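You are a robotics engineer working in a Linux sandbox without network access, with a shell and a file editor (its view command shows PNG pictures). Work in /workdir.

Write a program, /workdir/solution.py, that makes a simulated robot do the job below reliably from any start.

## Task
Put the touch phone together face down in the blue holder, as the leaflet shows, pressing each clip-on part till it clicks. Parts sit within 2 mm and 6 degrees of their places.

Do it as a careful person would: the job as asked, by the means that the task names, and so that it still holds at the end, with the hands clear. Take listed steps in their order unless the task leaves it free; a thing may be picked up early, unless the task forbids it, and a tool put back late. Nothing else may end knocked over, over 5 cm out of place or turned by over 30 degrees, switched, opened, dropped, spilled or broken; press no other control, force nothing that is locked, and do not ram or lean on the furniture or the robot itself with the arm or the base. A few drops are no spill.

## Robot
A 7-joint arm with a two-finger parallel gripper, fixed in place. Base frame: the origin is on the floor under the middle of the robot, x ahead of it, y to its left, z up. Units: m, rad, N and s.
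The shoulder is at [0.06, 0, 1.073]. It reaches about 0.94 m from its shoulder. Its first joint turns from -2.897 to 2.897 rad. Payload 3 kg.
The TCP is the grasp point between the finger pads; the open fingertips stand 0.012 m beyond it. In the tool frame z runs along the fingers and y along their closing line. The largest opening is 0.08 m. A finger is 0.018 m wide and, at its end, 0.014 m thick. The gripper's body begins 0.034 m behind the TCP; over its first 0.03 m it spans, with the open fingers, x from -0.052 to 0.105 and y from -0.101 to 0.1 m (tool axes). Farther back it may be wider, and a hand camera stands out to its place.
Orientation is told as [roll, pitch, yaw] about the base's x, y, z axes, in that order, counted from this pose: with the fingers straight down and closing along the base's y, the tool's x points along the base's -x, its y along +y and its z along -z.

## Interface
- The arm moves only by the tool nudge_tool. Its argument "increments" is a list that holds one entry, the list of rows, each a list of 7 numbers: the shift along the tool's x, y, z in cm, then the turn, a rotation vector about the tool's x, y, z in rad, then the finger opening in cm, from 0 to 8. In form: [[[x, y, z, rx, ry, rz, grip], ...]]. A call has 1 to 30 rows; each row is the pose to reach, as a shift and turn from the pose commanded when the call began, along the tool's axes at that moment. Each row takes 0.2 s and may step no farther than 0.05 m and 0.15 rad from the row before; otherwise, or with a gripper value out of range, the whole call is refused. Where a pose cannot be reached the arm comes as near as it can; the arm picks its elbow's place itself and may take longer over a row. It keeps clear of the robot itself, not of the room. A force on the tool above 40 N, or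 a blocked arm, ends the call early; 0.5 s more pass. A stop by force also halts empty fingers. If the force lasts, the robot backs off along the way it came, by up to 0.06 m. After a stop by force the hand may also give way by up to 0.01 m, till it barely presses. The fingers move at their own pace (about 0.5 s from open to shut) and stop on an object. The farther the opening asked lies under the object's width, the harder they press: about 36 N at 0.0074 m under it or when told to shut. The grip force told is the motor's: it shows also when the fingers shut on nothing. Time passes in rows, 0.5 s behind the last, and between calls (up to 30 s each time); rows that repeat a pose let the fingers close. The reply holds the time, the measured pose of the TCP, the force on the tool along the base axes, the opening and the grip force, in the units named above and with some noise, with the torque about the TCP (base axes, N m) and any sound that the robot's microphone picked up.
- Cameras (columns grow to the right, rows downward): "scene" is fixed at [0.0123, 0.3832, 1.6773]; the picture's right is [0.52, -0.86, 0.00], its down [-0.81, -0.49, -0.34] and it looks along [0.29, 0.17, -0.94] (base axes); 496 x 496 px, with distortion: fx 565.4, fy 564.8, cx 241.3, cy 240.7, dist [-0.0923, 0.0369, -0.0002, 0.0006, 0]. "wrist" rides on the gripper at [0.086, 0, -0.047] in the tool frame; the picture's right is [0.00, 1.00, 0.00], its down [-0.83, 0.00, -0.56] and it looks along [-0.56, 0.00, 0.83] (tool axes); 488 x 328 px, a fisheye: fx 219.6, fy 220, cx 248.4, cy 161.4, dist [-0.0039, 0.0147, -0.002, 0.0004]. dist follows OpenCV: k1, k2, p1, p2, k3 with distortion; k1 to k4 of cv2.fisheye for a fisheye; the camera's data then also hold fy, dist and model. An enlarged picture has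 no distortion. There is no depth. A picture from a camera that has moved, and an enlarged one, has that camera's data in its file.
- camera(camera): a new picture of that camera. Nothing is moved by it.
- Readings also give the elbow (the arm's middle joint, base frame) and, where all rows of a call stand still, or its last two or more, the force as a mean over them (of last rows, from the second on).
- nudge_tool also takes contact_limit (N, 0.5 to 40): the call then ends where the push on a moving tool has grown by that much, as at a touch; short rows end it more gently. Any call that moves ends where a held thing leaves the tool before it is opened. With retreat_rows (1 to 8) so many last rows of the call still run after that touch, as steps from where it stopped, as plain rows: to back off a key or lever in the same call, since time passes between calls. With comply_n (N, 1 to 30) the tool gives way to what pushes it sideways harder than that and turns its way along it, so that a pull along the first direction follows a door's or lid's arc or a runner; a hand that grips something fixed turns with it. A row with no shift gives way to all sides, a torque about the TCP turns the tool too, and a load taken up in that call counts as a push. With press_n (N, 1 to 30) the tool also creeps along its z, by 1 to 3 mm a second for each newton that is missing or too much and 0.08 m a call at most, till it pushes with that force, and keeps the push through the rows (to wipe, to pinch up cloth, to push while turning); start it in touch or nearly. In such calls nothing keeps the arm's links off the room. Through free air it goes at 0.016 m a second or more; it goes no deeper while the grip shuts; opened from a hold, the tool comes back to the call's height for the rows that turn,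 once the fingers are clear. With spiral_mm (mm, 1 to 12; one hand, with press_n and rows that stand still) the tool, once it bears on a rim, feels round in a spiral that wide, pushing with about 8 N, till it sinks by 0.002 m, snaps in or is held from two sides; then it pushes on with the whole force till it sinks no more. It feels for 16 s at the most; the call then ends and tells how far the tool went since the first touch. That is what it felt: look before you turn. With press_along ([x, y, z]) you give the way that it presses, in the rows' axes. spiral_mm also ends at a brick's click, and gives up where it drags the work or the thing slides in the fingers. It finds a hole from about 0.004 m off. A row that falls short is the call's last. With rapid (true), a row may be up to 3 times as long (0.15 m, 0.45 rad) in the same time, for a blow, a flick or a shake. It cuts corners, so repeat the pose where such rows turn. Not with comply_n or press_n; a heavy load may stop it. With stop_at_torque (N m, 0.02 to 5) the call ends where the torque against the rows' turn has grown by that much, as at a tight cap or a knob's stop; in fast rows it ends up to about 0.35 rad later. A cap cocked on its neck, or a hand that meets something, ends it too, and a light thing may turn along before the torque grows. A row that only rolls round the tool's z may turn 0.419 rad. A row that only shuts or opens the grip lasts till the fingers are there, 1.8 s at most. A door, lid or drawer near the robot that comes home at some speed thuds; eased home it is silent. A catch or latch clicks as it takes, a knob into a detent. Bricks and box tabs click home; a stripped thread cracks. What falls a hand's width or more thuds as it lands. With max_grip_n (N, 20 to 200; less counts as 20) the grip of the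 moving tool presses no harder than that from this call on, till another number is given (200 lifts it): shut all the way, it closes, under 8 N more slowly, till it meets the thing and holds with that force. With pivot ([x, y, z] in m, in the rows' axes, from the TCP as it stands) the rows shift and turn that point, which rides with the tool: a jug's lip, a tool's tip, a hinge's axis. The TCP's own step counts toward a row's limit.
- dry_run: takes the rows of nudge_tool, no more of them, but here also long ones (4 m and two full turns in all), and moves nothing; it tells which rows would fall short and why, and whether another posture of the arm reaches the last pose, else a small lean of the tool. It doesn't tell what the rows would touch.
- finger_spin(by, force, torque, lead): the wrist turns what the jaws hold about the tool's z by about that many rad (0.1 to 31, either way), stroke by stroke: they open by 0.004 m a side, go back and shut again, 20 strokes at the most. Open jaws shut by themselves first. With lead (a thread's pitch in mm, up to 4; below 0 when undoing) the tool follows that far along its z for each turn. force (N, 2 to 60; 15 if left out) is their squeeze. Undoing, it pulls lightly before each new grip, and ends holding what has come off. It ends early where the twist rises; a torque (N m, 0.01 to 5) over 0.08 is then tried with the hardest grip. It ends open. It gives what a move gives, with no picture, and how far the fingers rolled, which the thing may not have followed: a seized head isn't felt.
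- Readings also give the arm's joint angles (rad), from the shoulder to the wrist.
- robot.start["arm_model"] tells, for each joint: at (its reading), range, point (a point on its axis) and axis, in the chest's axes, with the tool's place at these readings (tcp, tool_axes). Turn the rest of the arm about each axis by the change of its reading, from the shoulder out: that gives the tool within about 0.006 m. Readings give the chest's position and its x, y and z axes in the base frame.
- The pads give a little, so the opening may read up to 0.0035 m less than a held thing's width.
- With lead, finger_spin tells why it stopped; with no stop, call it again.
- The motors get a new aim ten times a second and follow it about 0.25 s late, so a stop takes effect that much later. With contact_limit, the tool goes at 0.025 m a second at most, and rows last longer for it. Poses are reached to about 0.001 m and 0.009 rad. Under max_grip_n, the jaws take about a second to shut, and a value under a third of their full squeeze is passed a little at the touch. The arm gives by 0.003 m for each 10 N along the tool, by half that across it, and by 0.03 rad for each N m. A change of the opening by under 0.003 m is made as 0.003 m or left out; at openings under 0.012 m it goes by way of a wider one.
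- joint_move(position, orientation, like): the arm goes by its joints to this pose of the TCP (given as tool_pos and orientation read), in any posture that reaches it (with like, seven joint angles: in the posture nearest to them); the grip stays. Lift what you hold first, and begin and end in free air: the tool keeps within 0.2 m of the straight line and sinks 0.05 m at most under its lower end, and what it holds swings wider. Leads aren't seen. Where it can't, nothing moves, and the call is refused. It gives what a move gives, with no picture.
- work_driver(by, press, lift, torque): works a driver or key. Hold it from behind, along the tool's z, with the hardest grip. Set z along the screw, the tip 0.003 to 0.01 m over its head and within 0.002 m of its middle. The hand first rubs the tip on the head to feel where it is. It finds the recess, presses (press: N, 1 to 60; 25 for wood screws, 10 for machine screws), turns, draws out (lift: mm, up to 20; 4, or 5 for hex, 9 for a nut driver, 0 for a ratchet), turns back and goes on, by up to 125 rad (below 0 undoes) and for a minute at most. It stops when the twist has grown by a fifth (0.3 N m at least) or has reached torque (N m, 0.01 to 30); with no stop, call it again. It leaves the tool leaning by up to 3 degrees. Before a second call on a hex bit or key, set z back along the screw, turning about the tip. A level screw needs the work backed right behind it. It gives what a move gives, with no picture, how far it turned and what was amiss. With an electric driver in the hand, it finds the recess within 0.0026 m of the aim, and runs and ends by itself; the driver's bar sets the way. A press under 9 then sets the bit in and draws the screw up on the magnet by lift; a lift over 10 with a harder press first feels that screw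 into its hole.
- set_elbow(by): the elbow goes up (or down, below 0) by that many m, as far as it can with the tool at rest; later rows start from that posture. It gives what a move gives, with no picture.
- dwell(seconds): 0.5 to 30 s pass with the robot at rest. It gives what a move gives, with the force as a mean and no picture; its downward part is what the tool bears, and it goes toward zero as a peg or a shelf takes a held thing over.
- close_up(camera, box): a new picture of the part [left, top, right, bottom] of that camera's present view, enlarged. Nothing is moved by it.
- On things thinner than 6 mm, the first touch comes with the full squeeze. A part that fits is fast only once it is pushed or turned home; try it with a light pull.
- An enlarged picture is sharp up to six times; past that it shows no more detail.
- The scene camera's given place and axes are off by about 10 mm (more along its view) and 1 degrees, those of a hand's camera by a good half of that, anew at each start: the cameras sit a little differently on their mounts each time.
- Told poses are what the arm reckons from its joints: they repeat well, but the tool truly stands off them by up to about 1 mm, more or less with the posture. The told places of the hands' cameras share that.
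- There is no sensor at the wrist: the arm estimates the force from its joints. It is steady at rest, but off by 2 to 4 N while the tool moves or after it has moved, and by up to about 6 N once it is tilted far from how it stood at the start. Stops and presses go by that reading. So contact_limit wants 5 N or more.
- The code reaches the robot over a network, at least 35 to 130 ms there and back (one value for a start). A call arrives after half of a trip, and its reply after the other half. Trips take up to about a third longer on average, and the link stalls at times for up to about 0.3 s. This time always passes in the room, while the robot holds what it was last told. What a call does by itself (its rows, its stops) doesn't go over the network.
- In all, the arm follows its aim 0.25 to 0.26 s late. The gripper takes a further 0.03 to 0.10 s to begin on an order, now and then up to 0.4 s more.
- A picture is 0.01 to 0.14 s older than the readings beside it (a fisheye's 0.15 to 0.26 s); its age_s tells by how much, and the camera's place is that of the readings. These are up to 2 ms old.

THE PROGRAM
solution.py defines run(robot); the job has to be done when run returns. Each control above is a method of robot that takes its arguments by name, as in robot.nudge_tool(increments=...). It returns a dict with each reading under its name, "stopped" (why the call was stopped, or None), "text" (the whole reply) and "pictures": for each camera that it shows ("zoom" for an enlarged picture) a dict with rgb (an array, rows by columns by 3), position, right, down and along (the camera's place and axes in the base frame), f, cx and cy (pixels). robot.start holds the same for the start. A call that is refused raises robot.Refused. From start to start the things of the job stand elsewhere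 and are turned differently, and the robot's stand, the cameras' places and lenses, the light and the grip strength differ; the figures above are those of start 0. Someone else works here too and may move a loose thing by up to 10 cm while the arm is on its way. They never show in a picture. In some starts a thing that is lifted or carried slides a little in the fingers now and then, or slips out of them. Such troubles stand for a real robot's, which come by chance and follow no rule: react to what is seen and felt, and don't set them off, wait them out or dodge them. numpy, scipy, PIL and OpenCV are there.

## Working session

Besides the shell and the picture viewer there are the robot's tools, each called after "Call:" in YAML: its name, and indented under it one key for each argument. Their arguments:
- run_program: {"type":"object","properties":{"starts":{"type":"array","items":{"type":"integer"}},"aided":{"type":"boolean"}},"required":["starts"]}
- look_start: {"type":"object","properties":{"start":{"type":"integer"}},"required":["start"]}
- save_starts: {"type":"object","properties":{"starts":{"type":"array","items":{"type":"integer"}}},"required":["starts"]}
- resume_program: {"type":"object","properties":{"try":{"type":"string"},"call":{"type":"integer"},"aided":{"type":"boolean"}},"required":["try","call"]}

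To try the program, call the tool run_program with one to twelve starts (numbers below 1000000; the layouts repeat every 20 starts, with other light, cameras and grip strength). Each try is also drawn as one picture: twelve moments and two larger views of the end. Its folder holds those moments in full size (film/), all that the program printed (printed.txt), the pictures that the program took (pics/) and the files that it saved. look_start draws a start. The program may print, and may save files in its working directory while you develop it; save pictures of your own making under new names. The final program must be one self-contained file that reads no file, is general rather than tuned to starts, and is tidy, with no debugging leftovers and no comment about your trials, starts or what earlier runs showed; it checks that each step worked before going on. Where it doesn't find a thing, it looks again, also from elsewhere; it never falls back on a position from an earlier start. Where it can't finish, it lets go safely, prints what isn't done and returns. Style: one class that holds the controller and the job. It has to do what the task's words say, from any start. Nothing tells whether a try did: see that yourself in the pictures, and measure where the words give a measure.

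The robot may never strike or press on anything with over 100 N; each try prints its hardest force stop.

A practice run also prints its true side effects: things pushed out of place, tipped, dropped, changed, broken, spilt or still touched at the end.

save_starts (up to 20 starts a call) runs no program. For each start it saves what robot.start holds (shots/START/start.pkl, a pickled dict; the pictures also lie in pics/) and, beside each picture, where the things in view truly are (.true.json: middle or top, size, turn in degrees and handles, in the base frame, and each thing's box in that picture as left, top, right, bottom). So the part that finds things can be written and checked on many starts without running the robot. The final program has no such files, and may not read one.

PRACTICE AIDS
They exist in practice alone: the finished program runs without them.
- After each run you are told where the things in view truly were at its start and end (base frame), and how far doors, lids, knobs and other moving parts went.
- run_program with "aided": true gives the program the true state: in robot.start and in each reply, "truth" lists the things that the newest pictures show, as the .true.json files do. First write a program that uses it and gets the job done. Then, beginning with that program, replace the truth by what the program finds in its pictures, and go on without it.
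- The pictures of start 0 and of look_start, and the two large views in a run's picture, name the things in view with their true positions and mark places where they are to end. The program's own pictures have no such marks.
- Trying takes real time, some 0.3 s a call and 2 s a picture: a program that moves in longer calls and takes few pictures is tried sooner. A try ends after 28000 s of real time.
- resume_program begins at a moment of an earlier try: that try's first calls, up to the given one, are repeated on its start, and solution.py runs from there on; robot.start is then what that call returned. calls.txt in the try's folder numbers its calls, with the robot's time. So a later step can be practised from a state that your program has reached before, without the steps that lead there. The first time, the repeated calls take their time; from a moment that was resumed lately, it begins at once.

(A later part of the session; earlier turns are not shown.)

```bash
cd /workdir; grep -v settle runs/007_start16/out.txt | cut -c1-230
```

```text
5 holder 0.5161 [0.35 0.59 0.76] -45.0000
16    reply stopped in row 24: the force on the tool changed by as much as was asked; the commanded pose now lies on the row's line, as far along as the tool got ["stopped in row 24: the force on the tool changed by as much as was
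16 level 0.7582 [0.4, 0.1, 2.0]
39 calibrated [ 1.78  0.87  0.58 -0.73 -5.   -2.03] q=0.61 fit#0 views[1, 2, 3, 4, 5, 6, 7, 8, 9, 10]
61 base holder [-0.48 -0.16  0.06  2.54  1.74 -0.88] q=0.86 fit#1 views[17, 18, 19]
61 candidates touch panel [(0.73, array([ 192.5, -151.5,   -0. ])), (0.65, array([-176.5, -132. ,   -0. ])), (0.46, array([189.5 ,  15.  ,  34.91]))]
67 measure touch panel 0.5721 [-0.93 -0.43 -0.49  0.98 -0.8  17.83] q=0.47 fit#2 views[20, 21, 22]
75 measure touch panel 0.3497 [-1.37  2.36 -1.77  0.56  0.35  0.38] q=0.56 fit#3 views[23, 24, 25]
83 gripped touch panel 0.0572 17.7000 [1.3, -0.5, 1.6] [-0.19  0.13 -0.81]
86 held touch panel 0.0572 [ 0.51  0.15 -0.16  1.4  -0.55  1.11] q=0.74 fit#4 views[26]
92 held touch panel 0.0572 [-0.26  0.29 -0.02  0.87  0.26 -0.16] q=0.72 fit#5 views[27]
110 lowered touch panel False [ 0.12  0.03 -0.14  2.   -1.06 -0.44] -0.2430 [0.5, 1.3, 2.5] -0.967]
elbow: [0.2441, 0.2179, 1.232]
joints allow a turn about the tool's z of: [3.84, -2.967]
chest position: [-0.0, -0.0002, 1.0728]
chest axes: [[1.0, 0.0, 0.0], [0.0, 1.0, 0.0], [0.0, 0.0, 1.0]]
112 released F[0.6, 1.4, 2.7]
120 inspect touch panel [ 0.09 -0.2  -1.38  0.54 -1.45 -1.36] q=0.95 fit#6 views[28, 29, 30]
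125 base touch panel [ 0.05 -0.04 -1.52 -0.13 -2.16  0.29] q=0.93 fit#7 views[31, 32, 33]
125 candidates display module [(0.85, array([-178.,  -48.,   -0.])), (0.6, array([-191.5, -129. ,   -0. ])), (0.59, array([ 171.5, -151.5,   -0. ]))]
132 measure display module 0.9018 [ 0.32  0.76 -1.27 -0.23 -1.45  0.44] q=0.85 fit#8 views[34, 35, 36]
140 gripped display module 0.0491 17.4000 [0.0, -0.8, 1.3] [-0.24 -0.06 -1.39]
143 held display module 0.0491 [ 0.06  0.45 -0.36 -0.41 -3.69 -0.87] q=0.91 fit#9 views[37]
148 held display module 0.0491 [ 0.14 -0.14 -0.05  0.88 -0.04  0.07] q=0.90 fit#10 views[38]
156 lowered display module False [-0.11 -0.07  2.56  0.32  2.65  0.89] 0.7701 [0.8, 0.5, 3.6] -0.972]
elbow: [0.245, 0.2162, 1.2341]
joints allow a turn about the tool's z of: [3.84, -2.967]
chest position: [-0.0, -0.0002, 1.0728]
chest axes: [[1.0, 0.0, 0.0], [0.0, 1.0, 0.0], [0.0, 0.0, 1.0]]
158 released F[0.9, 1.3, 1.6]
166 inspect display module [-0.03 -0.14  0.05 -0.98  2.31  8.84] q=0.94 fit#11 views[39, 40, 41]
172    reply stopped in row 14: the force on the tool changed by as much as was asked; the commanded pose now lies on the row's line, as far along as the tool got ["stopped in row 14: the force on the tool changed by as much as wa
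172 touch display module True 1.0700 F[1.1, 1.8, 1.5]
176 press display module 0.6700 F[-3.0, -8.2, 27.2]
185 inspect display module [ 0.01 -0.23  0.16 -4.87 -1.56  7.34] q=0.91 fit#12 views[42, 43, 44]
192 base touch panel [ 0.09  0.33 -0.16  0.76  1.16  2.49] q=0.47 fit#13 views[45, 46, 47]
192 candidates home button [(0.68, array([ -23.2, -148.5,   -0. ])), (0.46, array([  28.1 , -106.2 , -139.63])), (0.45, array([ 217.1 , -140.4 ,  139.63]))]
196 measure home button 0.7744 [-0.18 -0.06 -1.64 -0.14  0.    0.36] q=0.94 fit#14 views[48, 49]
216 gripped home button 0.0070 24.7000 [1.1, 0.3, 2.3] [ 0.11  0.52 -1.21]
220 held home button 0.0070 [ -0.29   0.38  -0.05  -4.22   0.29 -57.35] q=0.69 fit#15 views[50]
224 held home button 0.0070 [ 0.51 -0.18 -0.06 -7.18  0.27  1.65] q=0.78 fit#16 views[51]
241 lowered home button False [-0.12  0.16  6.01 -4.39 -1.25  2.27] 2.3270 [-1.1, -6.9, 17.4] 1881, 0.2539, 1.2339]
joints allow a turn about the tool's z of: [2.269, -4.538]
chest position: [-0.0002, -0.0005, 1.073]
chest axes: [[1.0, 0.0, 0.0002], [0.0, 1.0, 0.0005], [-0.0002, -0.0005, 1.0]]
243 released F[0.4, 1.1, 0.9]
250 inspect home button [ -0.56   0.19  -0.24 -13.41  12.22  -1.31] q=0.96 fit#17 views[52, 53]
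255    reply stopped in row 7: the force on the tool changed by as much as was asked; the commanded pose now lies on the row's line, as far along as the tool got ["stopped in row 7: the force on the tool changed by as much as was 
255 touch home button True 4.2363 F[0.3, 0.5, 2.5]
258 press home button 3.9372 F[-4.6, -12.1, 28.0]
266 inspect home button [ -0.74  -0.23   0.09 -36.29  50.29  -2.57] q=0.99 fit#18 views[54, 55]
271 base touch panel [-0.05 -0.02  0.22  1.83 -0.31 -0.09] q=0.49 fit#19 views[56, 57, 58]
271 candidates earpiece [(0.41, array([-93.4,  -9. ,  -0. ])), (0.39, array([ -92.5 ,   -0.9 , -139.63])), (0.38, array([ -69.1 , -148.5 ,  139.63]))]
275 measure earpiece 0.4204 [ 5.55  0.42 -0.04 -0.01 -0.01 62.82] q=0.31 fit#20 views[59, 60]
279 measure earpiece 0.4739 [ 4.14  4.05  0.17 -0.   -0.01 84.58] q=0.32 fit#21 views[61, 62]
282 measure earpiece 0.9059 [  -2.43   -0.03   -1.51   -0.2    -0.03 -138.55] q=1.00 fit#22 views[63, 64]
299 gripped earpiece 0.0050 19.9000 [0.5, 1.1, 2.5] [ 0.01 -0.19 -1.24]
302 held earpiece 0.0050 [-0.08  0.36 -0.05 -0.14  0.17 -9.56] q=0.67 fit#23 views[65]
308 held earpiece 0.0050 [ 0.33  0.42 -0.05 -3.78  0.03 -1.42] q=0.68 fit#24 views[66]
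324    reply stopped in row 6: the force on the tool changed by as much as was asked; the commanded pose now lies on the row's line, as far along as the tool got ["stopped in row 6: the force on the tool changed by as much as was 
324 lowered earpiece True [-0.27  0.14  5.85  1.2   3.35  0.08] 2.2080 [-1.6, 1.8, 0.8] [[1.0, 0.0, 0.0], [0.0, 1.0, 0.0], [0.0, 0.0, 1.0]]
stopped in row 6: the force on the tool changed by as much as was asked; the commanded pose now lies on the row's line, as far along as the tool got
326 released F[-1.7, 1.4, 0.3]
332 inspect earpiece [ -0.35   0.08  -0.41 -24.28  -6.2   -9.49] q=0.99 fit#25 views[67, 68]
337    reply stopped in row 8: the force on the tool changed by as much as was asked; the commanded pose now lies on the row's line, as far along as the tool got ["stopped in row 8: the force on the tool changed by as much as was 
337 touch earpiece True 3.8831 F[-1.5, 0.0, 3.0]
341 press earpiece 3.7839 F[-8.0, -10.7, 28.8]
348 inspect earpiece [ -0.2   -0.    -0.21  -4.79  -0.72 -12.81] q=1.00 fit#26 views[69, 70]
355 base touch panel [-0.23 -0.28 -0.12 -0.45 -0.17 -1.47] q=0.46 fit#27 views[71, 72, 73]
355 candidates main board [(0.65, array([-176.5,   31.5,   -0. ])), (0.26, array([-10.  , -66.  , -34.91])), (0.25, array([ 15.5 , -27.  , -34.91]))]
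355 pull 0.0195
369 stand 0.0358 F[-1.6, 0.3, 1.2]
371 slid F[-0.1, 0.8, 1.3]
400 measure main board 0.8480 [-0.65  2.53 -1.07  0.73 -0.08 -4.27] q=0.82 fit#28 views[81, 82, 83]
416 gripped main board 0.0494 17.9000 [0.2, 0.5, 0.4] [-0.07  0.12  0.63]
420 held main board 0.0494 [ 0.28  0.46 -0.35 -1.09  2.28  3.88] q=0.77 fit#29 views[84]
425 held main board 0.0494 [ 0.13 -0.37  0.02 -0.96 -8.78 -1.38] q=0.86 fit#30 views[85]
441 lowered main board False [ 0.34  0.38  1.63 -0.3   3.18 -0.78] 0.8333 [1.5, 1.5, 3.6] -0.991]
elbow: [0.24, 0.2191, 1.2361]
joints allow a turn about the tool's z of: [3.84, -2.967]
chest position: [0.0002, 0.0002, 1.0731]
chest axes: [[1.0, 0.0, 0.0], [0.0, 1.0, 0.0], [0.0, 0.0, 1.0]]
444 released F[0.6, 1.2, 0.9]
452 inspect main board [-0.69  0.4   0.39 -0.48  0.62 13.24] q=0.81 fit#31 views[86, 87, 88]
458    reply stopped in row 12: the force on the tool changed by as much as was asked; the commanded pose now lies on the row's line, as far along as the tool got ["stopped in row 12: the force on the tool changed by as much as wa
458 touch main board True 1.0328 F[0.1, -0.2, 4.3]
461 press main board 0.9328 F[-4.4, -10.8, 28.7]
470 inspect main board [-0.41  0.74  0.69  3.86 -3.63  7.76] q=0.79 fit#32 views[89, 90, 91]
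475 base main board [-0.13 -0.06  0.57 -0.06 -0.29  0.39] q=0.80 fit#33 views[92, 93, 94]
475 candidates camera [(0.72, array([  72.2, -148.5,   -0. ])), (0.59, array([ -67.3 , -150.3 , -139.63])), (0.59, array([46.1, -3.6, -0. ]))]
479 measure camera 0.8369 [-0.03 -0.61 -0.79 -0.01  0.17  2.11] q=0.96 fit#34 views[95, 96]
490 gripped camera 0.0079 28.3000 [1.9, 0.3, 3.0] [ 0.07  0.18 -2.73]
494 held camera 0.0079 [ 0.25  0.04 -0.04 -0.73  1.91  9.88] q=0.56 fit#35 views[97]
498 held camera 0.0079 [-0.6  -0.29 -0.01 -0.64  1.55  0.7 ] q=0.65 fit#36 views[98]
503 lowered camera False [ 0.13  0.23  0.62  2.37  4.39 -4.85] 0.5236 [1.4, 1.2, 3.6]  -1.045]
elbow: [0.2519, 0.2041, 1.2409]
joints allow a turn about the tool's z of: [3.84, -2.967]
chest position: [0.0001, 0.0, 1.0729]
chest axes: [[1.0, 0.0, 0.0], [0.0, 1.0, 0.0], [0.0, 0.0, 1.0]]
505 released F[0.9, 1.7, 2.1]
512 inspect camera [-0.4   0.55  0.05 23.2  59.67  1.89] q=0.92 fit#37 views[99, 100]
518    reply stopped in row 12: the force on the tool changed by as much as was asked; the commanded pose now lies on the row's line, as far along as the tool got ["stopped in row 12: the force on the tool changed by as much as wa
518 touch camera True 1.8036 F[0.6, 0.5, 2.2]
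521    reply None ['heard: snap']
521 press camera 0.2041 F[-3.1, -8.2, 27.4]
528 inspect camera [ -0.61   0.45  -0.25  10.71 107.55  -1.65] q=0.90 fit#38 views[101, 102]
534 base main board [ 0.39  0.29 -0.    0.4   0.04 -2.46] q=0.79 fit#39 views[103, 104, 105]
534 candidates shield can [(0.76, array([  24.5, -149.4,   -0. ])), (0.44, array([ 236.9, -168.3,   -0. ])), (0.43, array([  46.1, -103.5,   -0. ]))]
538 measure shield can 0.8591 [-0.73  0.27 -2.56  0.02 -0.79  1.28] q=0.96 fit#40 views[106, 107]
549 gripped shield can 0.0172 17.5000 [0.6, 0.6, 1.4] [ 0.08  0.   -0.86]
553 held shield can 0.0172 [-0.28  0.11 -0.08  0.45 -8.79 -8.85] q=0.78 fit#41 views[108]
558 held shield can 0.0172 [-0.1  -0.03 -0.03 -0.82 -3.91  6.08] q=0.87 fit#42 views[109]
572 lowered shield can False [-0.2  -0.    0.    3.93  2.27  2.23] -0.0959 [1.3, 1.4, 2.9] 663, -0.991]
elbow: [0.2428, 0.217, 1.2351]
joints allow a turn about the tool's z of: [3.84, -2.967]
chest position: [0.0, 0.0, 1.0729]
chest axes: [[1.0, 0.0, 0.0], [0.0, 1.0, 0.0], [0.0, 0.0, 1.0]]
574 released F[1.2, 1.5, 2.8]
581 inspect shield can [   2.32    0.07    4.95   59.   -195.53  -25.73] q=0.61 fit#43 views[110, 111]
586    reply stopped in row 11: the force on the tool changed by as much as was asked; the commanded pose now lies on the row's line, as far along as the tool got ["stopped in row 11: the force on the tool changed by as much as wa
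586 touch shield can True 1.6695 F[0.2, 1.1, 3.4]
589    reply stopped in row 11: the force on the tool passed its limit at 41 N (the readings are from after the stop); the commanded pose is now the measured one ['heard: snap', 'stops so far: 1, the hardest at 41 N', 'stopped in 
589 press shield can 0.5695 F[-0.9, -0.6, 5.8]
591    reply None ['stops so far: 1, the hardest at 41 N']
592    reply None ['stops so far: 1, the hardest at 41 N']
594    reply None ['stops so far: 1, the hardest at 41 N']
596    reply None ['stops so far: 1, the hardest at 41 N']
596 inspect shield can [   1.29    0.58    2.25   20.7  -118.5    -2.52] q=0.68 fit#44 views[112, 113]
597    reply None ['stops so far: 1, the hardest at 41 N']
599    reply None ['stops so far: 1, the hardest at 41 N']
601    reply None ['stops so far: 1, the hardest at 41 N']
601 base touch panel [ 0.17  0.58  0.04 -0.35  0.28  0.65] q=0.53 fit#45 views[114, 115, 116]
601 candidates inner frame [(0.83, array([ 192.5, -151.5,   -0. ])), (0.47, array([191. ,  13.5,  -0. ])), (0.42, array([ 2. , -1.5, -0. ]))]
604    reply None ['stops so far: 1, the hardest at 41 N']
605    reply None ['stops so far: 1, the hardest at 41 N']
607    reply None ['stops so far: 1, the hardest at 41 N']
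607 measure inner frame 0.7273 [-0.9  -0.47 -1.35 -0.66 -1.54 16.98] q=0.95 fit#46 views[117, 118, 119]
608    reply None ['stops so far: 1, the hardest at 41 N']
609    reply None ['stops so far: 1, the hardest at 41 N']
611    reply None ['stops so far: 1, the hardest at 41 N']
612    reply None ['stops so far: 1, the hardest at 41 N']
614    reply None ['stops so far: 1, the hardest at 41 N']
615    reply None ['stops so far: 1, the hardest at 41 N']
616    reply None ['stops so far: 1, the hardest at 41 N']
618    reply None ['stops so far: 1, the hardest at 41 N']
619    reply None ['stops so far: 1, the hardest at 41 N']
621    reply None ['stops so far: 1, the hardest at 41 N']
622    reply None ['stops so far: 1, the hardest at 41 N']
624    reply None ['stops so far: 1, the hardest at 41 N']
626    reply None ['stops so far: 1, the hardest at 41 N']
626 gripped inner frame 0.0565 18.0000 [1.7, 1.8, 2.6] [ 0.12  0.18 -0.69]
628    reply None ['stops so far: 1, the hardest at 41 N']
630    reply None ['stops so far: 1, the hardest at 41 N']
630 held inner frame 0.0565 [-0.11  0.31 -0.06 -0.45  1.8   3.51] q=0.87 fit#47 views[120]
631    reply None ['stops so far: 1, the hardest at 41 N']
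634    reply None ['stops so far: 1, the hardest at 41 N']
635    reply None ['stops so far: 1, the hardest at 41 N']
635 held inner frame 0.0565 [ 0.08 -0.07  0.01  0.3  -1.31 -0.2 ] q=0.90 fit#48 views[121]
637    reply None ['stops so far: 1, the hardest at 41 N']
638    reply None ['stops so far: 1, the hardest at 41 N']
640    reply None ['stops so far: 1, the hardest at 41 N']
641    reply None ['stops so far: 1, the hardest at 41 N']
643    reply None ['stops so far: 1, the hardest at 41 N']
644    reply None ['stops so far: 1, the hardest at 41 N']
647    reply None ['stops so far: 1, the hardest at 41 N']
647 lowered inner frame False [ 0.17 -0.21  1.25 -0.08  0.88 -3.6 ] 1.1488 [1.9, 1.3, 4.1] .2339]
joints allow a turn about the tool's z of: [3.84, -2.967]
chest position: [0.0, 0.0, 1.0729]
chest axes: [[1.0, 0.0, 0.0], [0.0, 1.0, 0.0], [0.0, 0.0, 1.0]]
stops so far: 1, the hardest at 41 N
649    reply None ['stops so far: 1, the hardest at 41 N']
649 released F[1.8, 1.5, 1.9]
650    reply None ['stops so far: 1, the hardest at 41 N']
652    reply None ['stops so far: 1, the hardest at 41 N']
654    reply None ['stops so far: 1, the hardest at 41 N']
655    reply None ['stops so far: 1, the hardest at 41 N']
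657    reply None ['stops so far: 1, the hardest at 41 N']
657 inspect inner frame [ 0.02 -0.42  1.25 -1.37 -2.42 -7.2 ] q=0.94 fit#49 views[122, 123, 124]
658    reply None ['stops so far: 1, the hardest at 41 N']
660    reply None ['stops so far: 1, the hardest at 41 N']
663    reply stopped in row 11: the force on the tool changed by as much as was asked; the commanded pose now lies on the row's line, as far along as the tool got ['stops so far: 1, the hardest at 41 N', "stopped in row 11: the fo
663 touch inner frame True 2.4897 F[0.0, 1.6, 1.9]
666    reply None ['heard: snap', 'stops so far: 1, the hardest at 41 N']
666 press inner frame 0.6898 F[-4.1, -6.7, 28.6]
668    reply None ['stops so far: 1, the hardest at 41 N']
670    reply None ['stops so far: 1, the hardest at 41 N']
672    reply None ['stops so far: 1, the hardest at 41 N']
< truncated lines 189-362 >
...r: 5, the hardest at 47 N']
902 lowered memory card False [ 0.89  0.52  0.1   2.   -0.57 -0.42] 0.0005 [-0.1, 1.8, 2.1] .2381]
joints allow a turn about the tool's z of: [3.84, -2.967]
chest position: [0.0, 0.0, 1.0729]
chest axes: [[1.0, 0.0, 0.0], [0.0, 1.0, 0.0], [0.0, 0.0, 1.0]]
stops so far: 5, the hardest at 47 N
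904    reply None ['stops so far: 5, the hardest at 47 N']
904 released F[0.3, 1.9, 1.4]
906    reply None ['stops so far: 5, the hardest at 47 N']
908    reply None ['stops so far: 5, the hardest at 47 N']
910    reply None ['stops so far: 5, the hardest at 47 N']
910 inspect memory card [   0.12    0.1     3.65   16.66 -259.08   -3.16] q=0.65 fit#71 views[171, 172]
911    reply None ['stops so far: 5, the hardest at 47 N']
912    reply None ['stops so far: 5, the hardest at 47 N']
916    reply stopped in row 14: the force on the tool changed by as much as was asked; the commanded pose now lies on the row's line, as far along as the tool got ['stops so far: 5, the hardest at 47 N', "stopped in row 14: the fo
916 touch memory card True 0.9028 F[0.4, 0.8, 1.4]
919    reply None ['stops so far: 5, the hardest at 47 N']
919 press memory card -0.0973 F[-3.2, -8.8, 28.2]
921    reply None ['stops so far: 5, the hardest at 47 N']
923    reply None ['stops so far: 5, the hardest at 47 N']
924    reply None ['stops so far: 5, the hardest at 47 N']
926    reply None ['stops so far: 5, the hardest at 47 N']
926 inspect memory card [   0.1     0.19    3.37    3.95 -187.03   -3.75] q=0.71 fit#72 views[173, 174]
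928    reply None ['stops so far: 5, the hardest at 47 N']
930    reply None ['stops so far: 5, the hardest at 47 N']
931    reply None ['stops so far: 5, the hardest at 47 N']
931 base inner frame [-0.68  0.33 -0.14  0.98  0.07 -1.88] q=0.92 fit#73 views[175, 176, 177]
931 candidates sim card [(0.64, array([  26.3, -106.2,   -0. ])), (0.34, array([-232. , -179.1,   -0. ])), (0.33, array([ 137.9, -178.2,   -0. ]))]
934    reply None ['stops so far: 5, the hardest at 47 N']
935    reply None ['stops so far: 5, the hardest at 47 N']
935 measure sim card 0.7954 [-2.48  0.8  -1.5   0.29 -0.08  1.85] q=0.99 fit#74 views[178, 179]
937    reply None ['stops so far: 5, the hardest at 47 N']
938    reply None ['stops so far: 5, the hardest at 47 N']
939    reply None ['stops so far: 5, the hardest at 47 N']
941    reply None ['stops so far: 5, the hardest at 47 N']
942    reply None ['stops so far: 5, the hardest at 47 N']
944    reply None ['stops so far: 5, the hardest at 47 N']
945    reply None ['stops so far: 5, the hardest at 47 N']
947    reply None ['stops so far: 5, the hardest at 47 N']
948    reply None ['stops so far: 5, the hardest at 47 N']
950    reply None ['stops so far: 5, the hardest at 47 N']
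951    reply None ['stops so far: 5, the hardest at 47 N']
953    reply None ['stops so far: 5, the hardest at 47 N']
955    reply None ['stops so far: 5, the hardest at 47 N']
955 gripped sim card 0.0241 17.2000 [-1.6, 2.0, 1.3] [ 0.4  -0.02  0.8 ]
957    reply None ['stops so far: 5, the hardest at 47 N']
958    reply None ['stops so far: 5, the hardest at 47 N']
958 held sim card 0.0241 [-0.56 -0.08 -0.02  0.69 -1.05 -5.76] q=0.81 fit#75 views[180]
960    reply None ['stops so far: 5, the hardest at 47 N']
962    reply None ['stops so far: 5, the hardest at 47 N']
963    reply None ['stops so far: 5, the hardest at 47 N']
963 held sim card 0.0241 [  0.1    0.38  -0.14   0.07 -13.59  11.57] q=0.86 fit#76 views[181]
964    reply None ['stops so far: 5, the hardest at 47 N']
966    reply None ['stops so far: 5, the hardest at 47 N']
967    reply None ['stops so far: 5, the hardest at 47 N']
969    reply None ['stops so far: 5, the hardest at 47 N']
970    reply None ['stops so far: 5, the hardest at 47 N']
972    reply None ['stops so far: 5, the hardest at 47 N']
973    reply None ['stops so far: 5, the hardest at 47 N']
974    reply None ['stops so far: 5, the hardest at 47 N']
976    reply None ['stops so far: 5, the hardest at 47 N']
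977    reply None ['stops so far: 5, the hardest at 47 N']
979    reply None ['stops so far: 5, the hardest at 47 N']
979 lowered sim card False [ 0.15  0.48  2.89 -2.51  0.77  2.4 ] 0.9711 [-0.6, 0.4, 4.8] llow a turn about the tool's z of: [3.84, -2.967]
chest position: [-0.0001, -0.0001, 1.0729]
chest axes: [[1.0, 0.0, 0.0], [0.0, 1.0, 0.0001], [0.0, -0.0001, 1.0]]
stops so far: 5, the hardest at 47 N
981    reply None ['stops so far: 5, the hardest at 47 N']
981 released F[-0.4, -0.2, 5.0]
983    reply None ['stops so far: 5, the hardest at 47 N']
984    reply None ['stops so far: 5, the hardest at 47 N']
986    reply None ['stops so far: 5, the hardest at 47 N']
987    reply None ['stops so far: 5, the hardest at 47 N']
987 inspect sim card [  0.05  -0.76   1.39  26.43   8.87 -36.45] q=0.99 fit#77 views[182, 183]
989    reply None ['stops so far: 5, the hardest at 47 N']
990    reply None ['stops so far: 5, the hardest at 47 N']
993    reply stopped in row 9: the force on the tool changed by as much as was asked; the commanded pose now lies on the row's line, as far along as the tool got ['heard: snap', 'stops so far: 5, the hardest at 47 N', "stopped in 
993 touch sim card True 1.6885 F[2.0, 0.6, 3.2]
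996    reply None ['stops so far: 5, the hardest at 47 N']
996 press sim card 0.7888 F[-0.8, -8.4, 27.2]
998    reply None ['stops so far: 5, the hardest at 47 N']
1000    reply None ['stops so far: 5, the hardest at 47 N']
1002    reply None ['stops so far: 5, the hardest at 47 N']
1003    reply None ['stops so far: 5, the hardest at 47 N']
1003 inspect sim card [  0.02  -0.12   0.24   1.29 -14.95 -30.73] q=1.00 fit#78 views[184, 185]
1005    reply None ['stops so far: 5, the hardest at 47 N']
1007    reply None ['stops so far: 5, the hardest at 47 N']
1009    reply None ['stops so far: 5, the hardest at 47 N']
1009 base inner frame [ 0.14  0.05  0.11  0.6   0.46 -3.57] q=0.84 fit#79 views[186, 187, 188]
1009 candidates battery [(0.65, array([191., -69.,  -0.])), (0.36, array([189.5 , -48.  ,  34.91])), (0.36, array([ 177.5 , -153.  ,  -34.91]))]
1011    reply None ['stops so far: 5, the hardest at 47 N']
1013    reply None ['stops so far: 5, the hardest at 47 N']
1013 measure battery 0.8376 [-0.74  1.24 -1.31  0.08 -1.06 17.13] q=1.00 fit#80 views[189, 190]
1014    reply None ['stops so far: 5, the hardest at 47 N']
1016    reply None ['stops so far: 5, the hardest at 47 N']
1017    reply None ['stops so far: 5, the hardest at 47 N']
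1018    reply None ['stops so far: 5, the hardest at 47 N']
1021    reply None ['stops so far: 5, the hardest at 47 N']
1021 gripped battery 0.0371 18.0000 [1.7, 0.4, 2.9] [-0.17 -0.14 -2.12]
1023    reply None ['stops so far: 5, the hardest at 47 N']
1025    reply None ['stops so far: 5, the hardest at 47 N']
1025 held battery 0.0371 [ 0.36 -0.04  0.05 -1.86 -2.97 -1.41] q=0.90 fit#81 views[191]
1026    reply None ['stops so far: 5, the hardest at 47 N']
1029    reply None ['stops so far: 5, the hardest at 47 N']
1030    reply None ['stops so far: 5, the hardest at 47 N']
1030 held battery 0.0371 [-0.04  0.11 -0.3   0.21 -1.01  0.77] q=0.86 fit#82 views[192]
1031    reply None ['stops so far: 5, the hardest at 47 N']
1033    reply None ['stops so far: 5, the hardest at 47 N']
1034    reply None ['stops so far: 5, the hardest at 47 N']
1036    reply None ['stops so far: 5, the hardest at 47 N']
1037    reply None ['stops so far: 5, the hardest at 47 N']
1039    reply None ['stops so far: 5, the hardest at 47 N']
1040    reply None ['stops so far: 5, the hardest at 47 N']
1042    reply None ['stops so far: 5, the hardest at 47 N']
1044    reply None ['stops so far: 5, the hardest at 47 N']
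1044 lowered battery False [0.16 0.61 0.9  1.5  0.98 3.52] 0.8016 [1.1, 0.8, 3.9] .232]
joints allow a turn about the tool's z of: [3.84, -2.967]
chest position: [0.0, -0.0, 1.0732]
chest axes: [[1.0, 0.0, 0.0], [0.0, 1.0, 0.0], [0.0, 0.0, 1.0]]
stops so far: 5, the hardest at 47 N
1046    reply None ['stops so far: 5, the hardest at 47 N']
1046 released F[1.9, -0.1, 2.7]
1048    reply None ['stops so far: 5, the hardest at 47 N']
1049    reply None ['stops so far: 5, the hardest at 47 N']
1051    reply None ['stops so far: 5, the hardest at 47 N']
1053    reply None ['stops so far: 5, the hardest at 47 N']
1053 inspect battery [ 0.26  0.72  1.54  3.29 -4.96  3.66] q=0.99 fit#83 views[193, 194]
1054    reply None ['stops so far: 5, the hardest at 47 N']
1055    reply None ['stops so far: 5, the hardest at 47 N']
1058    reply stopped in row 12: the force on the tool changed by as much as was asked; the commanded pose now lies on the row's line, as far along as the tool got ['stops so far: 5, the hardest at 47 N', "stopped in row 12: the f
1058 touch battery True 2.0696 F[-0.7, 2.3, 2.9]
1062    reply None ['heard: snap', 'stops so far: 5, the hardest at 47 N']
1062 press battery 0.6696 F[-5.9, -7.2, 28.3]
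1064    reply None ['stops so far: 5, the hardest at 47 N']
1066    reply None ['stops so far: 5, the hardest at 47 N']
1067    reply None ['stops so far: 5, the hardest at 47 N']
1069    reply None ['stops so far: 5, the hardest at 47 N']
1069 inspect battery [ 0.66  0.45  0.29  6.38 -1.19  4.68] q=0.97 fit#84 views[195, 196]
1071    reply None ['stops so far: 5, the hardest at 47 N']
1072    reply None ['stops so far: 5, the hardest at 47 N']
1074    reply None ['stops so far: 5, the hardest at 47 N']
1074 base inner frame [ 0.24  0.53 -0.08  0.91 -2.56  5.43] q=0.63 fit#85 views[197, 198, 199]
1074 candidates back cover [(0.69, array([189.5,  13.5,  -0. ])), (0.42, array([ 3.5,  1.5, -0. ])), (0.34, array([  60.5, -186. ,   -0. ]))]
1074 pull 0.0015
1077    reply None ['stops so far: 5, the hardest at 47 N']
1079    reply None ['stops so far: 5, the hardest at 47 N']
1080    reply None ['stops so far: 5, the hardest at 47 N']
1084    reply None ['stops so far: 5, the hardest at 47 N']
1088    reply None ['stops so far: 5, the hardest at 47 N']
1088 stand 0.0358 F[-0.7, 0.6, 4.0]
1089    reply None ['stops so far: 5, the hardest at 47 N']
1089 slid F[1.3, 2.1, 3.1]
1091    reply None ['stops so far: 5, the hardest at 47 N']
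1092    reply None ['stops so far: 5, the hardest at 47 N']
1094    reply None ['stops so far: 5, the hardest at 47 N']
1098    reply None ['stops so far: 5, the hardest at 47 N']
1101    reply None ['stops so far: 5, the hardest at 47 N']
1103    reply None ['stops so far: 5, the hardest at 47 N']
1105    reply None ['stops so far: 5, the hardest at 47 N']
1108    reply None ['stops so far: 5, the hardest at 47 N']
1110    reply None ['stops so far: 5, the hardest at 47 N']
1114    reply None ['stops so far: 5, the hardest at 47 N']
1116    reply None ['stops so far: 5, the hardest at 47 N']
1118    reply None ['stops so far: 5, the hardest at 47 N']
1118 measure back cover 0.8196 [-1.04  0.11 -1.36 -0.12 -2.98 15.03] q=1.00 fit#86 views[207, 208, 209]
1120    reply None ['stops so far: 5, the hardest at 47 N']
1121    reply None ['stops so far: 5, the hardest at 47 N']
1122    reply None ['stops so far: 5, the hardest at 47 N']
1124    reply None ['stops so far: 5, the hardest at 47 N']
1126    reply None ['stops so far: 5, the hardest at 47 N']
1126 gripped back cover 0.0571 18.4000 [-0.6, 1.1, 1.4] [-0.24 -0.05 -1.15]
1128    reply None ['stops so far: 5, the hardest at 47 N']
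1129    reply None ['stops so far: 5, the hardest at 47 N']
1129 held back cover 0.0571 [ 0.36  0.2   0.31 -3.29 -0.9  -1.22] q=0.86 fit#87 views[210]
1131    reply None ['stops so far: 5, the hardest at 47 N']
1133    reply None ['stops so far: 5, the hardest at 47 N']
1134    reply None ['stops so far: 5, the hardest at 47 N']
1134 held back cover 0.0571 [-0.11 -0.05 -0.23  0.91 -0.42  0.87] q=0.91 fit#88 views[211]
1136    reply None ['stops so far: 5, the hardest at 47 N']
1138    reply None ['stops so far: 5, the hardest at 47 N']
1140    reply None ['stops so far: 5, the hardest at 47 N']
1140 lowered back cover False [-0.1   0.22  0.87  2.89  0.23  3.38] 0.7699 [0.6, 0.2, 4.7] 3]
joints allow a turn about the tool's z of: [3.84, -2.967]
chest position: [-0.0001, 0.0, 1.0731]
chest axes: [[1.0, 0.0, 0.0], [0.0, 1.0, 0.0], [0.0, 0.0, 1.0]]
stops so far: 5, the hardest at 47 N
1142    reply None ['stops so far: 5, the hardest at 47 N']
1142 released F[-0.2, 0.7, 2.1]
1144    reply None ['stops so far: 5, the hardest at 47 N']
1145    reply None ['stops so far: 5, the hardest at 47 N']
1147    reply None ['stops so far: 5, the hardest at 47 N']
1148    reply None ['stops so far: 5, the hardest at 47 N']
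1150    reply None ['stops so far: 5, the hardest at 47 N']
1150 inspect back cover [-0.26  0.19  1.26  0.62  0.57  2.1 ] q=0.99 fit#89 views[212, 213, 214]
1151    reply None ['stops so far: 5, the hardest at 47 N']
1153    reply None ['stops so far: 5, the hardest at 47 N']
1156    reply stopped in row 11: the force on the tool changed by as much as was asked; the commanded pose now lies on the row's line, as far along as the tool got ['stops so far: 5, the hardest at 47 N', "stopped in row 11: the f
1156 touch back cover True 2.3375 F[-0.4, -1.1, 2.4]
1159    reply None ['heard: snap', 'stops so far: 5, the hardest at 47 N']
1159 press back cover 0.7375 F[-5.2, -8.9, 27.8]
1162    reply None ['stops so far: 5, the hardest at 47 N']
1163    reply None ['stops so far: 5, the hardest at 47 N']
1165    reply None ['stops so far: 5, the hardest at 47 N']
1166    reply None ['stops so far: 5, the hardest at 47 N']
1168    reply None ['stops so far: 5, the hardest at 47 N']
1168 inspect back cover [ 0.29 -0.03  0.   -1.15  0.48  1.8 ] q=1.00 fit#90 views[215, 216, 217]
1171    reply None ['stops so far: 5, the hardest at 47 N']
1172    reply None ['stops so far: 5, the hardest at 47 N']
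1174    reply None ['stops so far: 5, the hardest at 47 N']
1178    reply None ['stops so far: 5, the hardest at 47 N']
1182    reply None ['stops so far: 5, the hardest at 47 N']
1182 stand 0.0358 F[0.8, 1.3, 2.7]
1183    reply None ['stops so far: 5, the hardest at 47 N']
1183 slid F[-0.2, -1.2, 5.9]
1185    reply None ['stops so far: 5, the hardest at 47 N']
1186    reply None ['stops so far: 5, the hardest at 47 N']
1188    reply None ['stops so far: 5, the hardest at 47 N']
1192    reply None ['stops so far: 5, the hardest at 47 N']
1194    reply None ['stops so far: 5, the hardest at 47 N']
1195    reply None ['stops so far: 5, the hardest at 47 N']
1199    reply None ['stops so far: 5, the hardest at 47 N']
1203    reply None ['stops so far: 5, the hardest at 47 N']
1203 stand 0.0358 F[1.9, -0.7, 3.9]
1204    reply None ['stops so far: 5, the hardest at 47 N']
1204 slid F[2.4, -1.3, 1.2]
1207    reply None ['stops so far: 5, the hardest at 47 N']
1208    reply None ['stops so far: 5, the hardest at 47 N']
1210    reply None ['stops so far: 5, the hardest at 47 N']
1212    reply None ['stops so far: 5, the hardest at 47 N']
```

View /workdir/runs/007_start16/film.png

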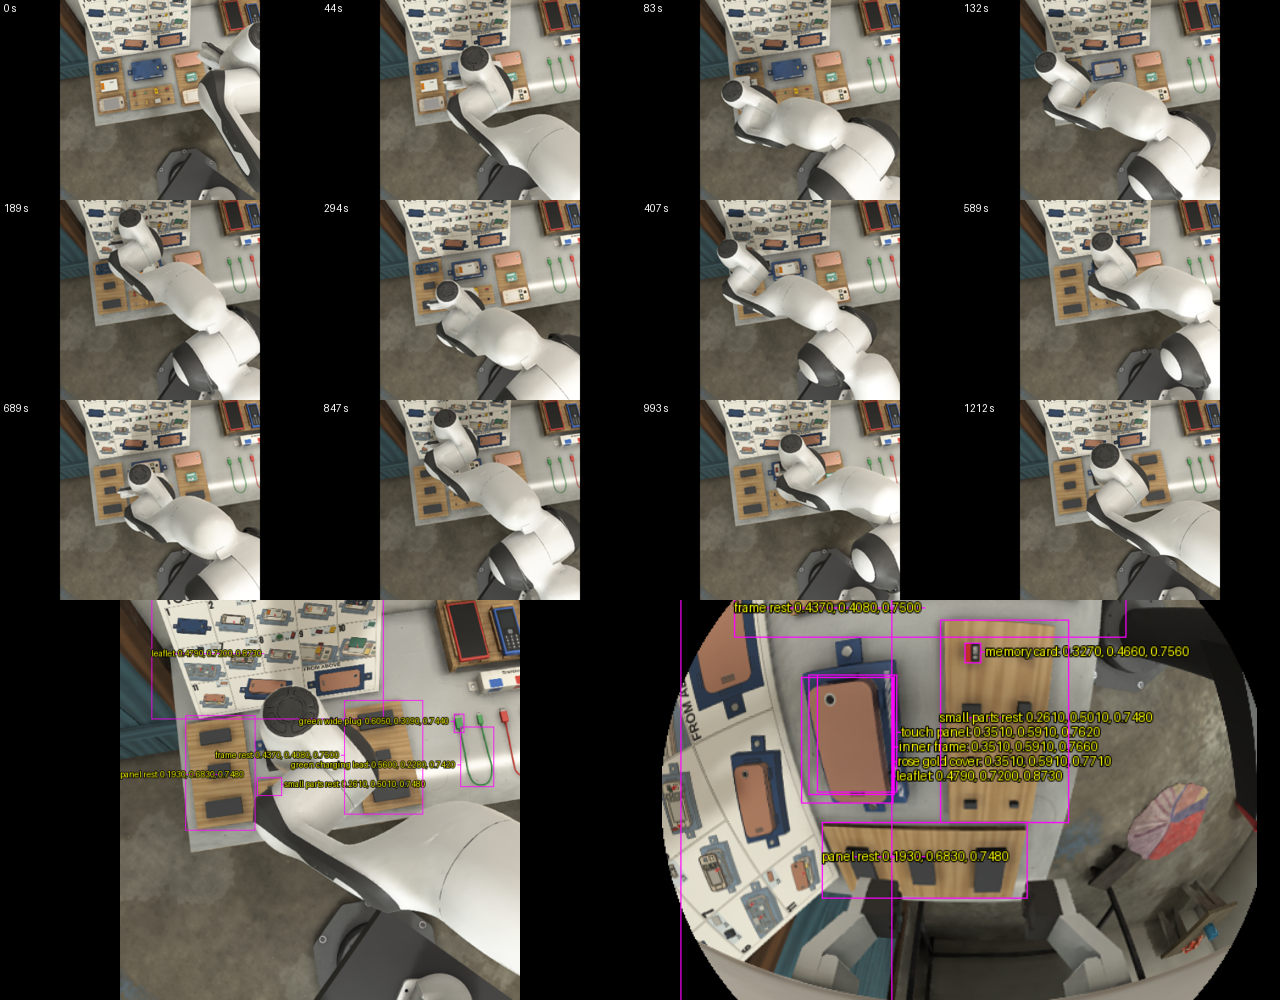

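```bash
cd /workdir; awk '$1>=666 && $1<=903' runs/007_start16/out.txt | grep -E "^[0-9]+ " | grep -v -E "settle|reply None \['stops|released" | cut -c1-170; echo; grep settle runs/007_start16/out.txt | head -42 | cut -c1-100
```

```text
666    reply None ['heard: snap', 'stops so far: 1, the hardest at 41 N']
666 press inner frame 0.6898 F[-4.1, -6.7, 28.6]
675 inspect inner frame [ 0.07 -0.79 -0.01 -2.11  0.58 -7.14] q=0.93 fit#50 views[125, 126, 127]
682 base inner frame [ 0.42  0.31  0.16 -0.88  0.21  1.24] q=0.89 fit#51 views[128, 129, 130]
682 candidates coin motor [(0.59, array([ -23.2, -105.3,   -0. ])), (0.58, array([233.3,  23.4,  -0. ])), (0.3, array([-27.7,  33.3,  -0. ]))]
686 measure coin motor 0.8882 [-0.41  0.71 -1.37  0.13 -0.01 52.41] q=1.00 fit#52 views[131, 132]
705 gripped coin motor 0.0088 18.7000 [-0.4, -0.2, 1.3] [ 0.22  0.26 -1.72]
709 held coin motor 0.0088 [ 0.07  0.24  0.05  3.76 -0.01  0.  ] q=0.95 fit#53 views[133]
714 held coin motor 0.0088 [-0.11  0.23  0.04  2.14 -0.04 -0.01] q=0.95 fit#54 views[134]
730 lowered coin motor False [-0.19 -0.06  1.   -0.14  4.84  1.78] -0.2724 [1.6, 1.2, 3.3] 
739 inspect coin motor [ 0.17 -0.08 -0.37 14.32 -5.1  -0.24] q=1.00 fit#55 views[135, 136]
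745    reply stopped in row 13: the force on the tool changed by as much as was asked; the commanded pose now lies on the row's line, as far along as the tool got ['stops
745 touch coin motor True 1.2333 F[0.5, 0.0, 2.5]
748 press coin motor 0.6331 F[-4.9, -7.9, 29.3]
755 inspect coin motor [ 0.7  -0.44 -0.39 21.77 -0.87 -0.52] q=1.00 fit#56 views[137, 138]
761 base inner frame [-0.    0.02 -0.19 -2.15 -1.86 -2.1 ] q=0.89 fit#57 views[139, 140, 141]
761 candidates ringer [(0.5, array([-45.7,   0. ,  -0. ])), (0.47, array([54.2,  0.9, -0. ])), (0.41, array([-107.8, -154.8,   -0. ]))]
765 measure ringer 0.3251 [ 4.03 -2.2  -1.92 -0.    0.04 -9.46] q=0.38 fit#58 views[142, 143]
768 measure ringer 0.4321 [-0.46  3.89 -2.3  -0.05 -0.01 -2.83] q=0.43 fit#59 views[144, 145]
773 measure ringer 0.2851 [-7.25 -3.32 -0.84 -0.    0.   -0.07] q=0.23 fit#60 views[146, 147]
788 candidates ringer [(0.41, array([-107.8, -154.8,   -0. ])), (0.38, array([ -73.6 , -105.3 , -139.63])), (0.38, array([-107.8, -135. ,   -0. ]))]
792 measure ringer 0.2921 [-7.25 -3.36 -0.01  0.   -0.    3.66] q=0.22 fit#61 views[154, 155]
796 measure ringer 0.8501 [  1.87   0.94  -1.52  -0.56   0.04 139.99] q=1.00 fit#62 views[156, 157]
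810 gripped ringer 0.0091 18.6000 [-0.5, 0.9, 2.8] [ 0.12  0.21 -1.94]
814 held ringer 0.0091 [ 0.06  0.65 -0.08 -5.36  0.35  1.76] q=0.62 fit#63 views[158]
818 held ringer 0.0091 [-0.04  0.27 -0.02 11.51 -0.01  3.32] q=0.58 fit#64 views[159]
824 lowered ringer False [-0.29 -0.01  0.66  4.58 -1.76  0.99] 0.5587 [0.8, -1.0, 4.3] 9]
832 inspect ringer [ -0.12   0.01  -0.08 -13.24   2.71  -2.51] q=0.91 fit#65 views[160, 161]
838    reply stopped in row 13: the force on the tool changed by as much as was asked; the commanded pose now lies on the row's line, as far along as the tool got ['stops
838 touch ringer True 1.5072 F[1.3, 0.6, 4.2]
842 press ringer 1.3074 F[-1.5, -5.4, 28.7]
849 inspect ringer [  0.31  -0.44   0.3  -18.91 -12.83  -0.48] q=1.00 fit#66 views[162, 163]
856 base inner frame [-0.53 -0.5   0.09  0.34  0.55  0.38] q=0.94 fit#67 views[164, 165, 166]
856 candidates memory card [(0.62, array([ 23.6, -30.6,  -0. ])), (0.61, array([-35.8, -28.8,  -0. ])), (0.59, array([  72.2 , -106.2 ,  139.63]))]
860 measure memory card 0.4846 [-2.36 -0.2  -0.47  0.03  0.03 -6.53] q=0.71 fit#68 views[167, 168]
867    reply stopped in row 3: the force on the tool passed its limit at 42 N (the readings are from after the stop); the commanded pose is now the measured one ['stops s
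871    reply stopped in row 2: the force on the tool passed its limit at 47 N (the readings are from after the stop); the commanded pose is now the measured one ['stops s
875    reply stopped in row 8: the force on the tool passed its limit at 44 N (the readings are from after the stop); the commanded pose is now the measured one ['stops s
878    reply stopped in row 9: the force on the tool passed its limit at 44 N (the readings are from after the stop); the commanded pose is now the measured one ['stops s
881 gripped memory card 0.0002 16.9000 [2.0, 0.6, 8.7] [  0.15  -5.41 -11.88]
882    reply stopped in row 5: the held thing left the tool; the commanded pose is now the measured one ['stops so far: 5, the hardest at 47 N', 'stopped in row 5: the he
884 held memory card 0.0000 [ 0.44 -0.29 -0.02  0.58 -0.19  0.4 ] q=0.52 fit#69 views[169]
885 held memory card 0.0000 [ 0.09 -0.4  -0.    0.67  0.13  2.46] q=0.45 fit#70 views[170]
902 lowered memory card False [ 0.89  0.52  0.1   2.   -0.57 -0.42] 0.0005 [-0.1, 1.8, 2.1] .2381]

80 settle [ 0.18 -0.13 -0.19  0.    0.   -1.77]
95 settle [-0.31  0.45  0.46  2.   -1.06 -0.44]
98 settle [-0.09  0.52  0.26  2.   -1.06 -0.44]
100 settle [-0.33 -0.36 -0.34 -7.    0.94 -0.44]
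103 settle [ 0.83 -0.25 -0.14  2.   -1.06 -0.44]
106 settle [-0.02 -0.11 -0.04  2.   -1.06 -0.44]
137 settle [ 0.24  0.06  0.09  0.    2.   -0.83]
151 settle [-0.07  0.69  0.56 -1.67 -6.35 -0.12]
154 settle [-0.11  0.22 -0.24  0.32  2.65  0.89]
202 settle [ 0.02  0.33 -0.19  2.   -0.   -3.95]
205 settle [-0.05  0.12  0.01  2.    0.01  5.05]
208 settle [-0.26 -0.91 -0.19 -7.    0.01 -3.95]
211 settle [0.38 0.81 0.21 1.   0.   5.05]
214 settle [-0.12 -0.52 -0.19  2.   -0.   -3.95]
228 settle [-0.52 -0.05  1.52  0.64 -0.25  0.27]
230 settle [ 0.26 -0.04  1.23 -1.36 -0.25  0.27]
233 settle [ 0.32 -0.4   1.13 -1.39 -0.25  2.27]
236 settle [ 0.08  0.46  1.33 -1.39 -0.25  2.27]
239 settle [-0.08  0.18  1.33 -2.39 -0.25  2.27]
288 settle [-0.15  0.33  0.34  5.    2.01  2.32]
291 settle [-0.18 -0.19 -0.26 -2.99  4.01 -6.67]
294 settle [ 0.29 -0.29  0.34 -4.99 -5.01  2.31]
297 settle [-0.01  0.19 -0.16  5.    2.01  2.32]
310 settle [ 0.48 -0.13  1.01 -2.78 -3.65 -4.92]
313 settle [-0.65 -0.09  0.9  -0.81 -3.65  3.09]
316 settle [0.3  0.03 1.11 4.19 5.35 1.07]
319 settle [ 0.42 -0.28  0.91  2.19 -4.65  2.1 ]
322 settle [-0.34  0.19  1.21 -0.81  5.35  1.08]
405 settle [ 0.06  0.54  0.07 -2.    0.   -3.12]
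408 settle [-0.14 -0.44 -0.03  5.    0.01  2.88]
411 settle [-0.38 -0.33  0.37 -3.    1.99  3.88]
414 settle [ 0.07 -0.12  0.17  2.   -0.   -4.12]
428 settle [-0.28  0.46  0.03  1.7   3.18 -0.78]
431 settle [-0.14  0.47  0.43  1.72  3.17 -2.78]
434 settle [ 0.39 -0.28 -0.17 -1.3  -5.82 -0.75]
436 settle [-0.49 -0.19  0.13  0.7   3.18 -0.78]
439 settle [ 0.22  0.24 -0.57  0.7   3.18 -0.78]
485 settle [ 0.28 -0.39  0.33 -2.    0.   -0.5 ]
488 settle [-0.07 -0.18  0.13 -2.    0.   -0.5 ]
501 settle [ 0.16  0.06 -0.08  0.37  2.4  -4.84]
544 settle [-0.36 -0.   -0.14 -0.   -2.   -2.67]
547 settle [-0.08 -0.    0.26 -0.   -2.   -2.67]
```

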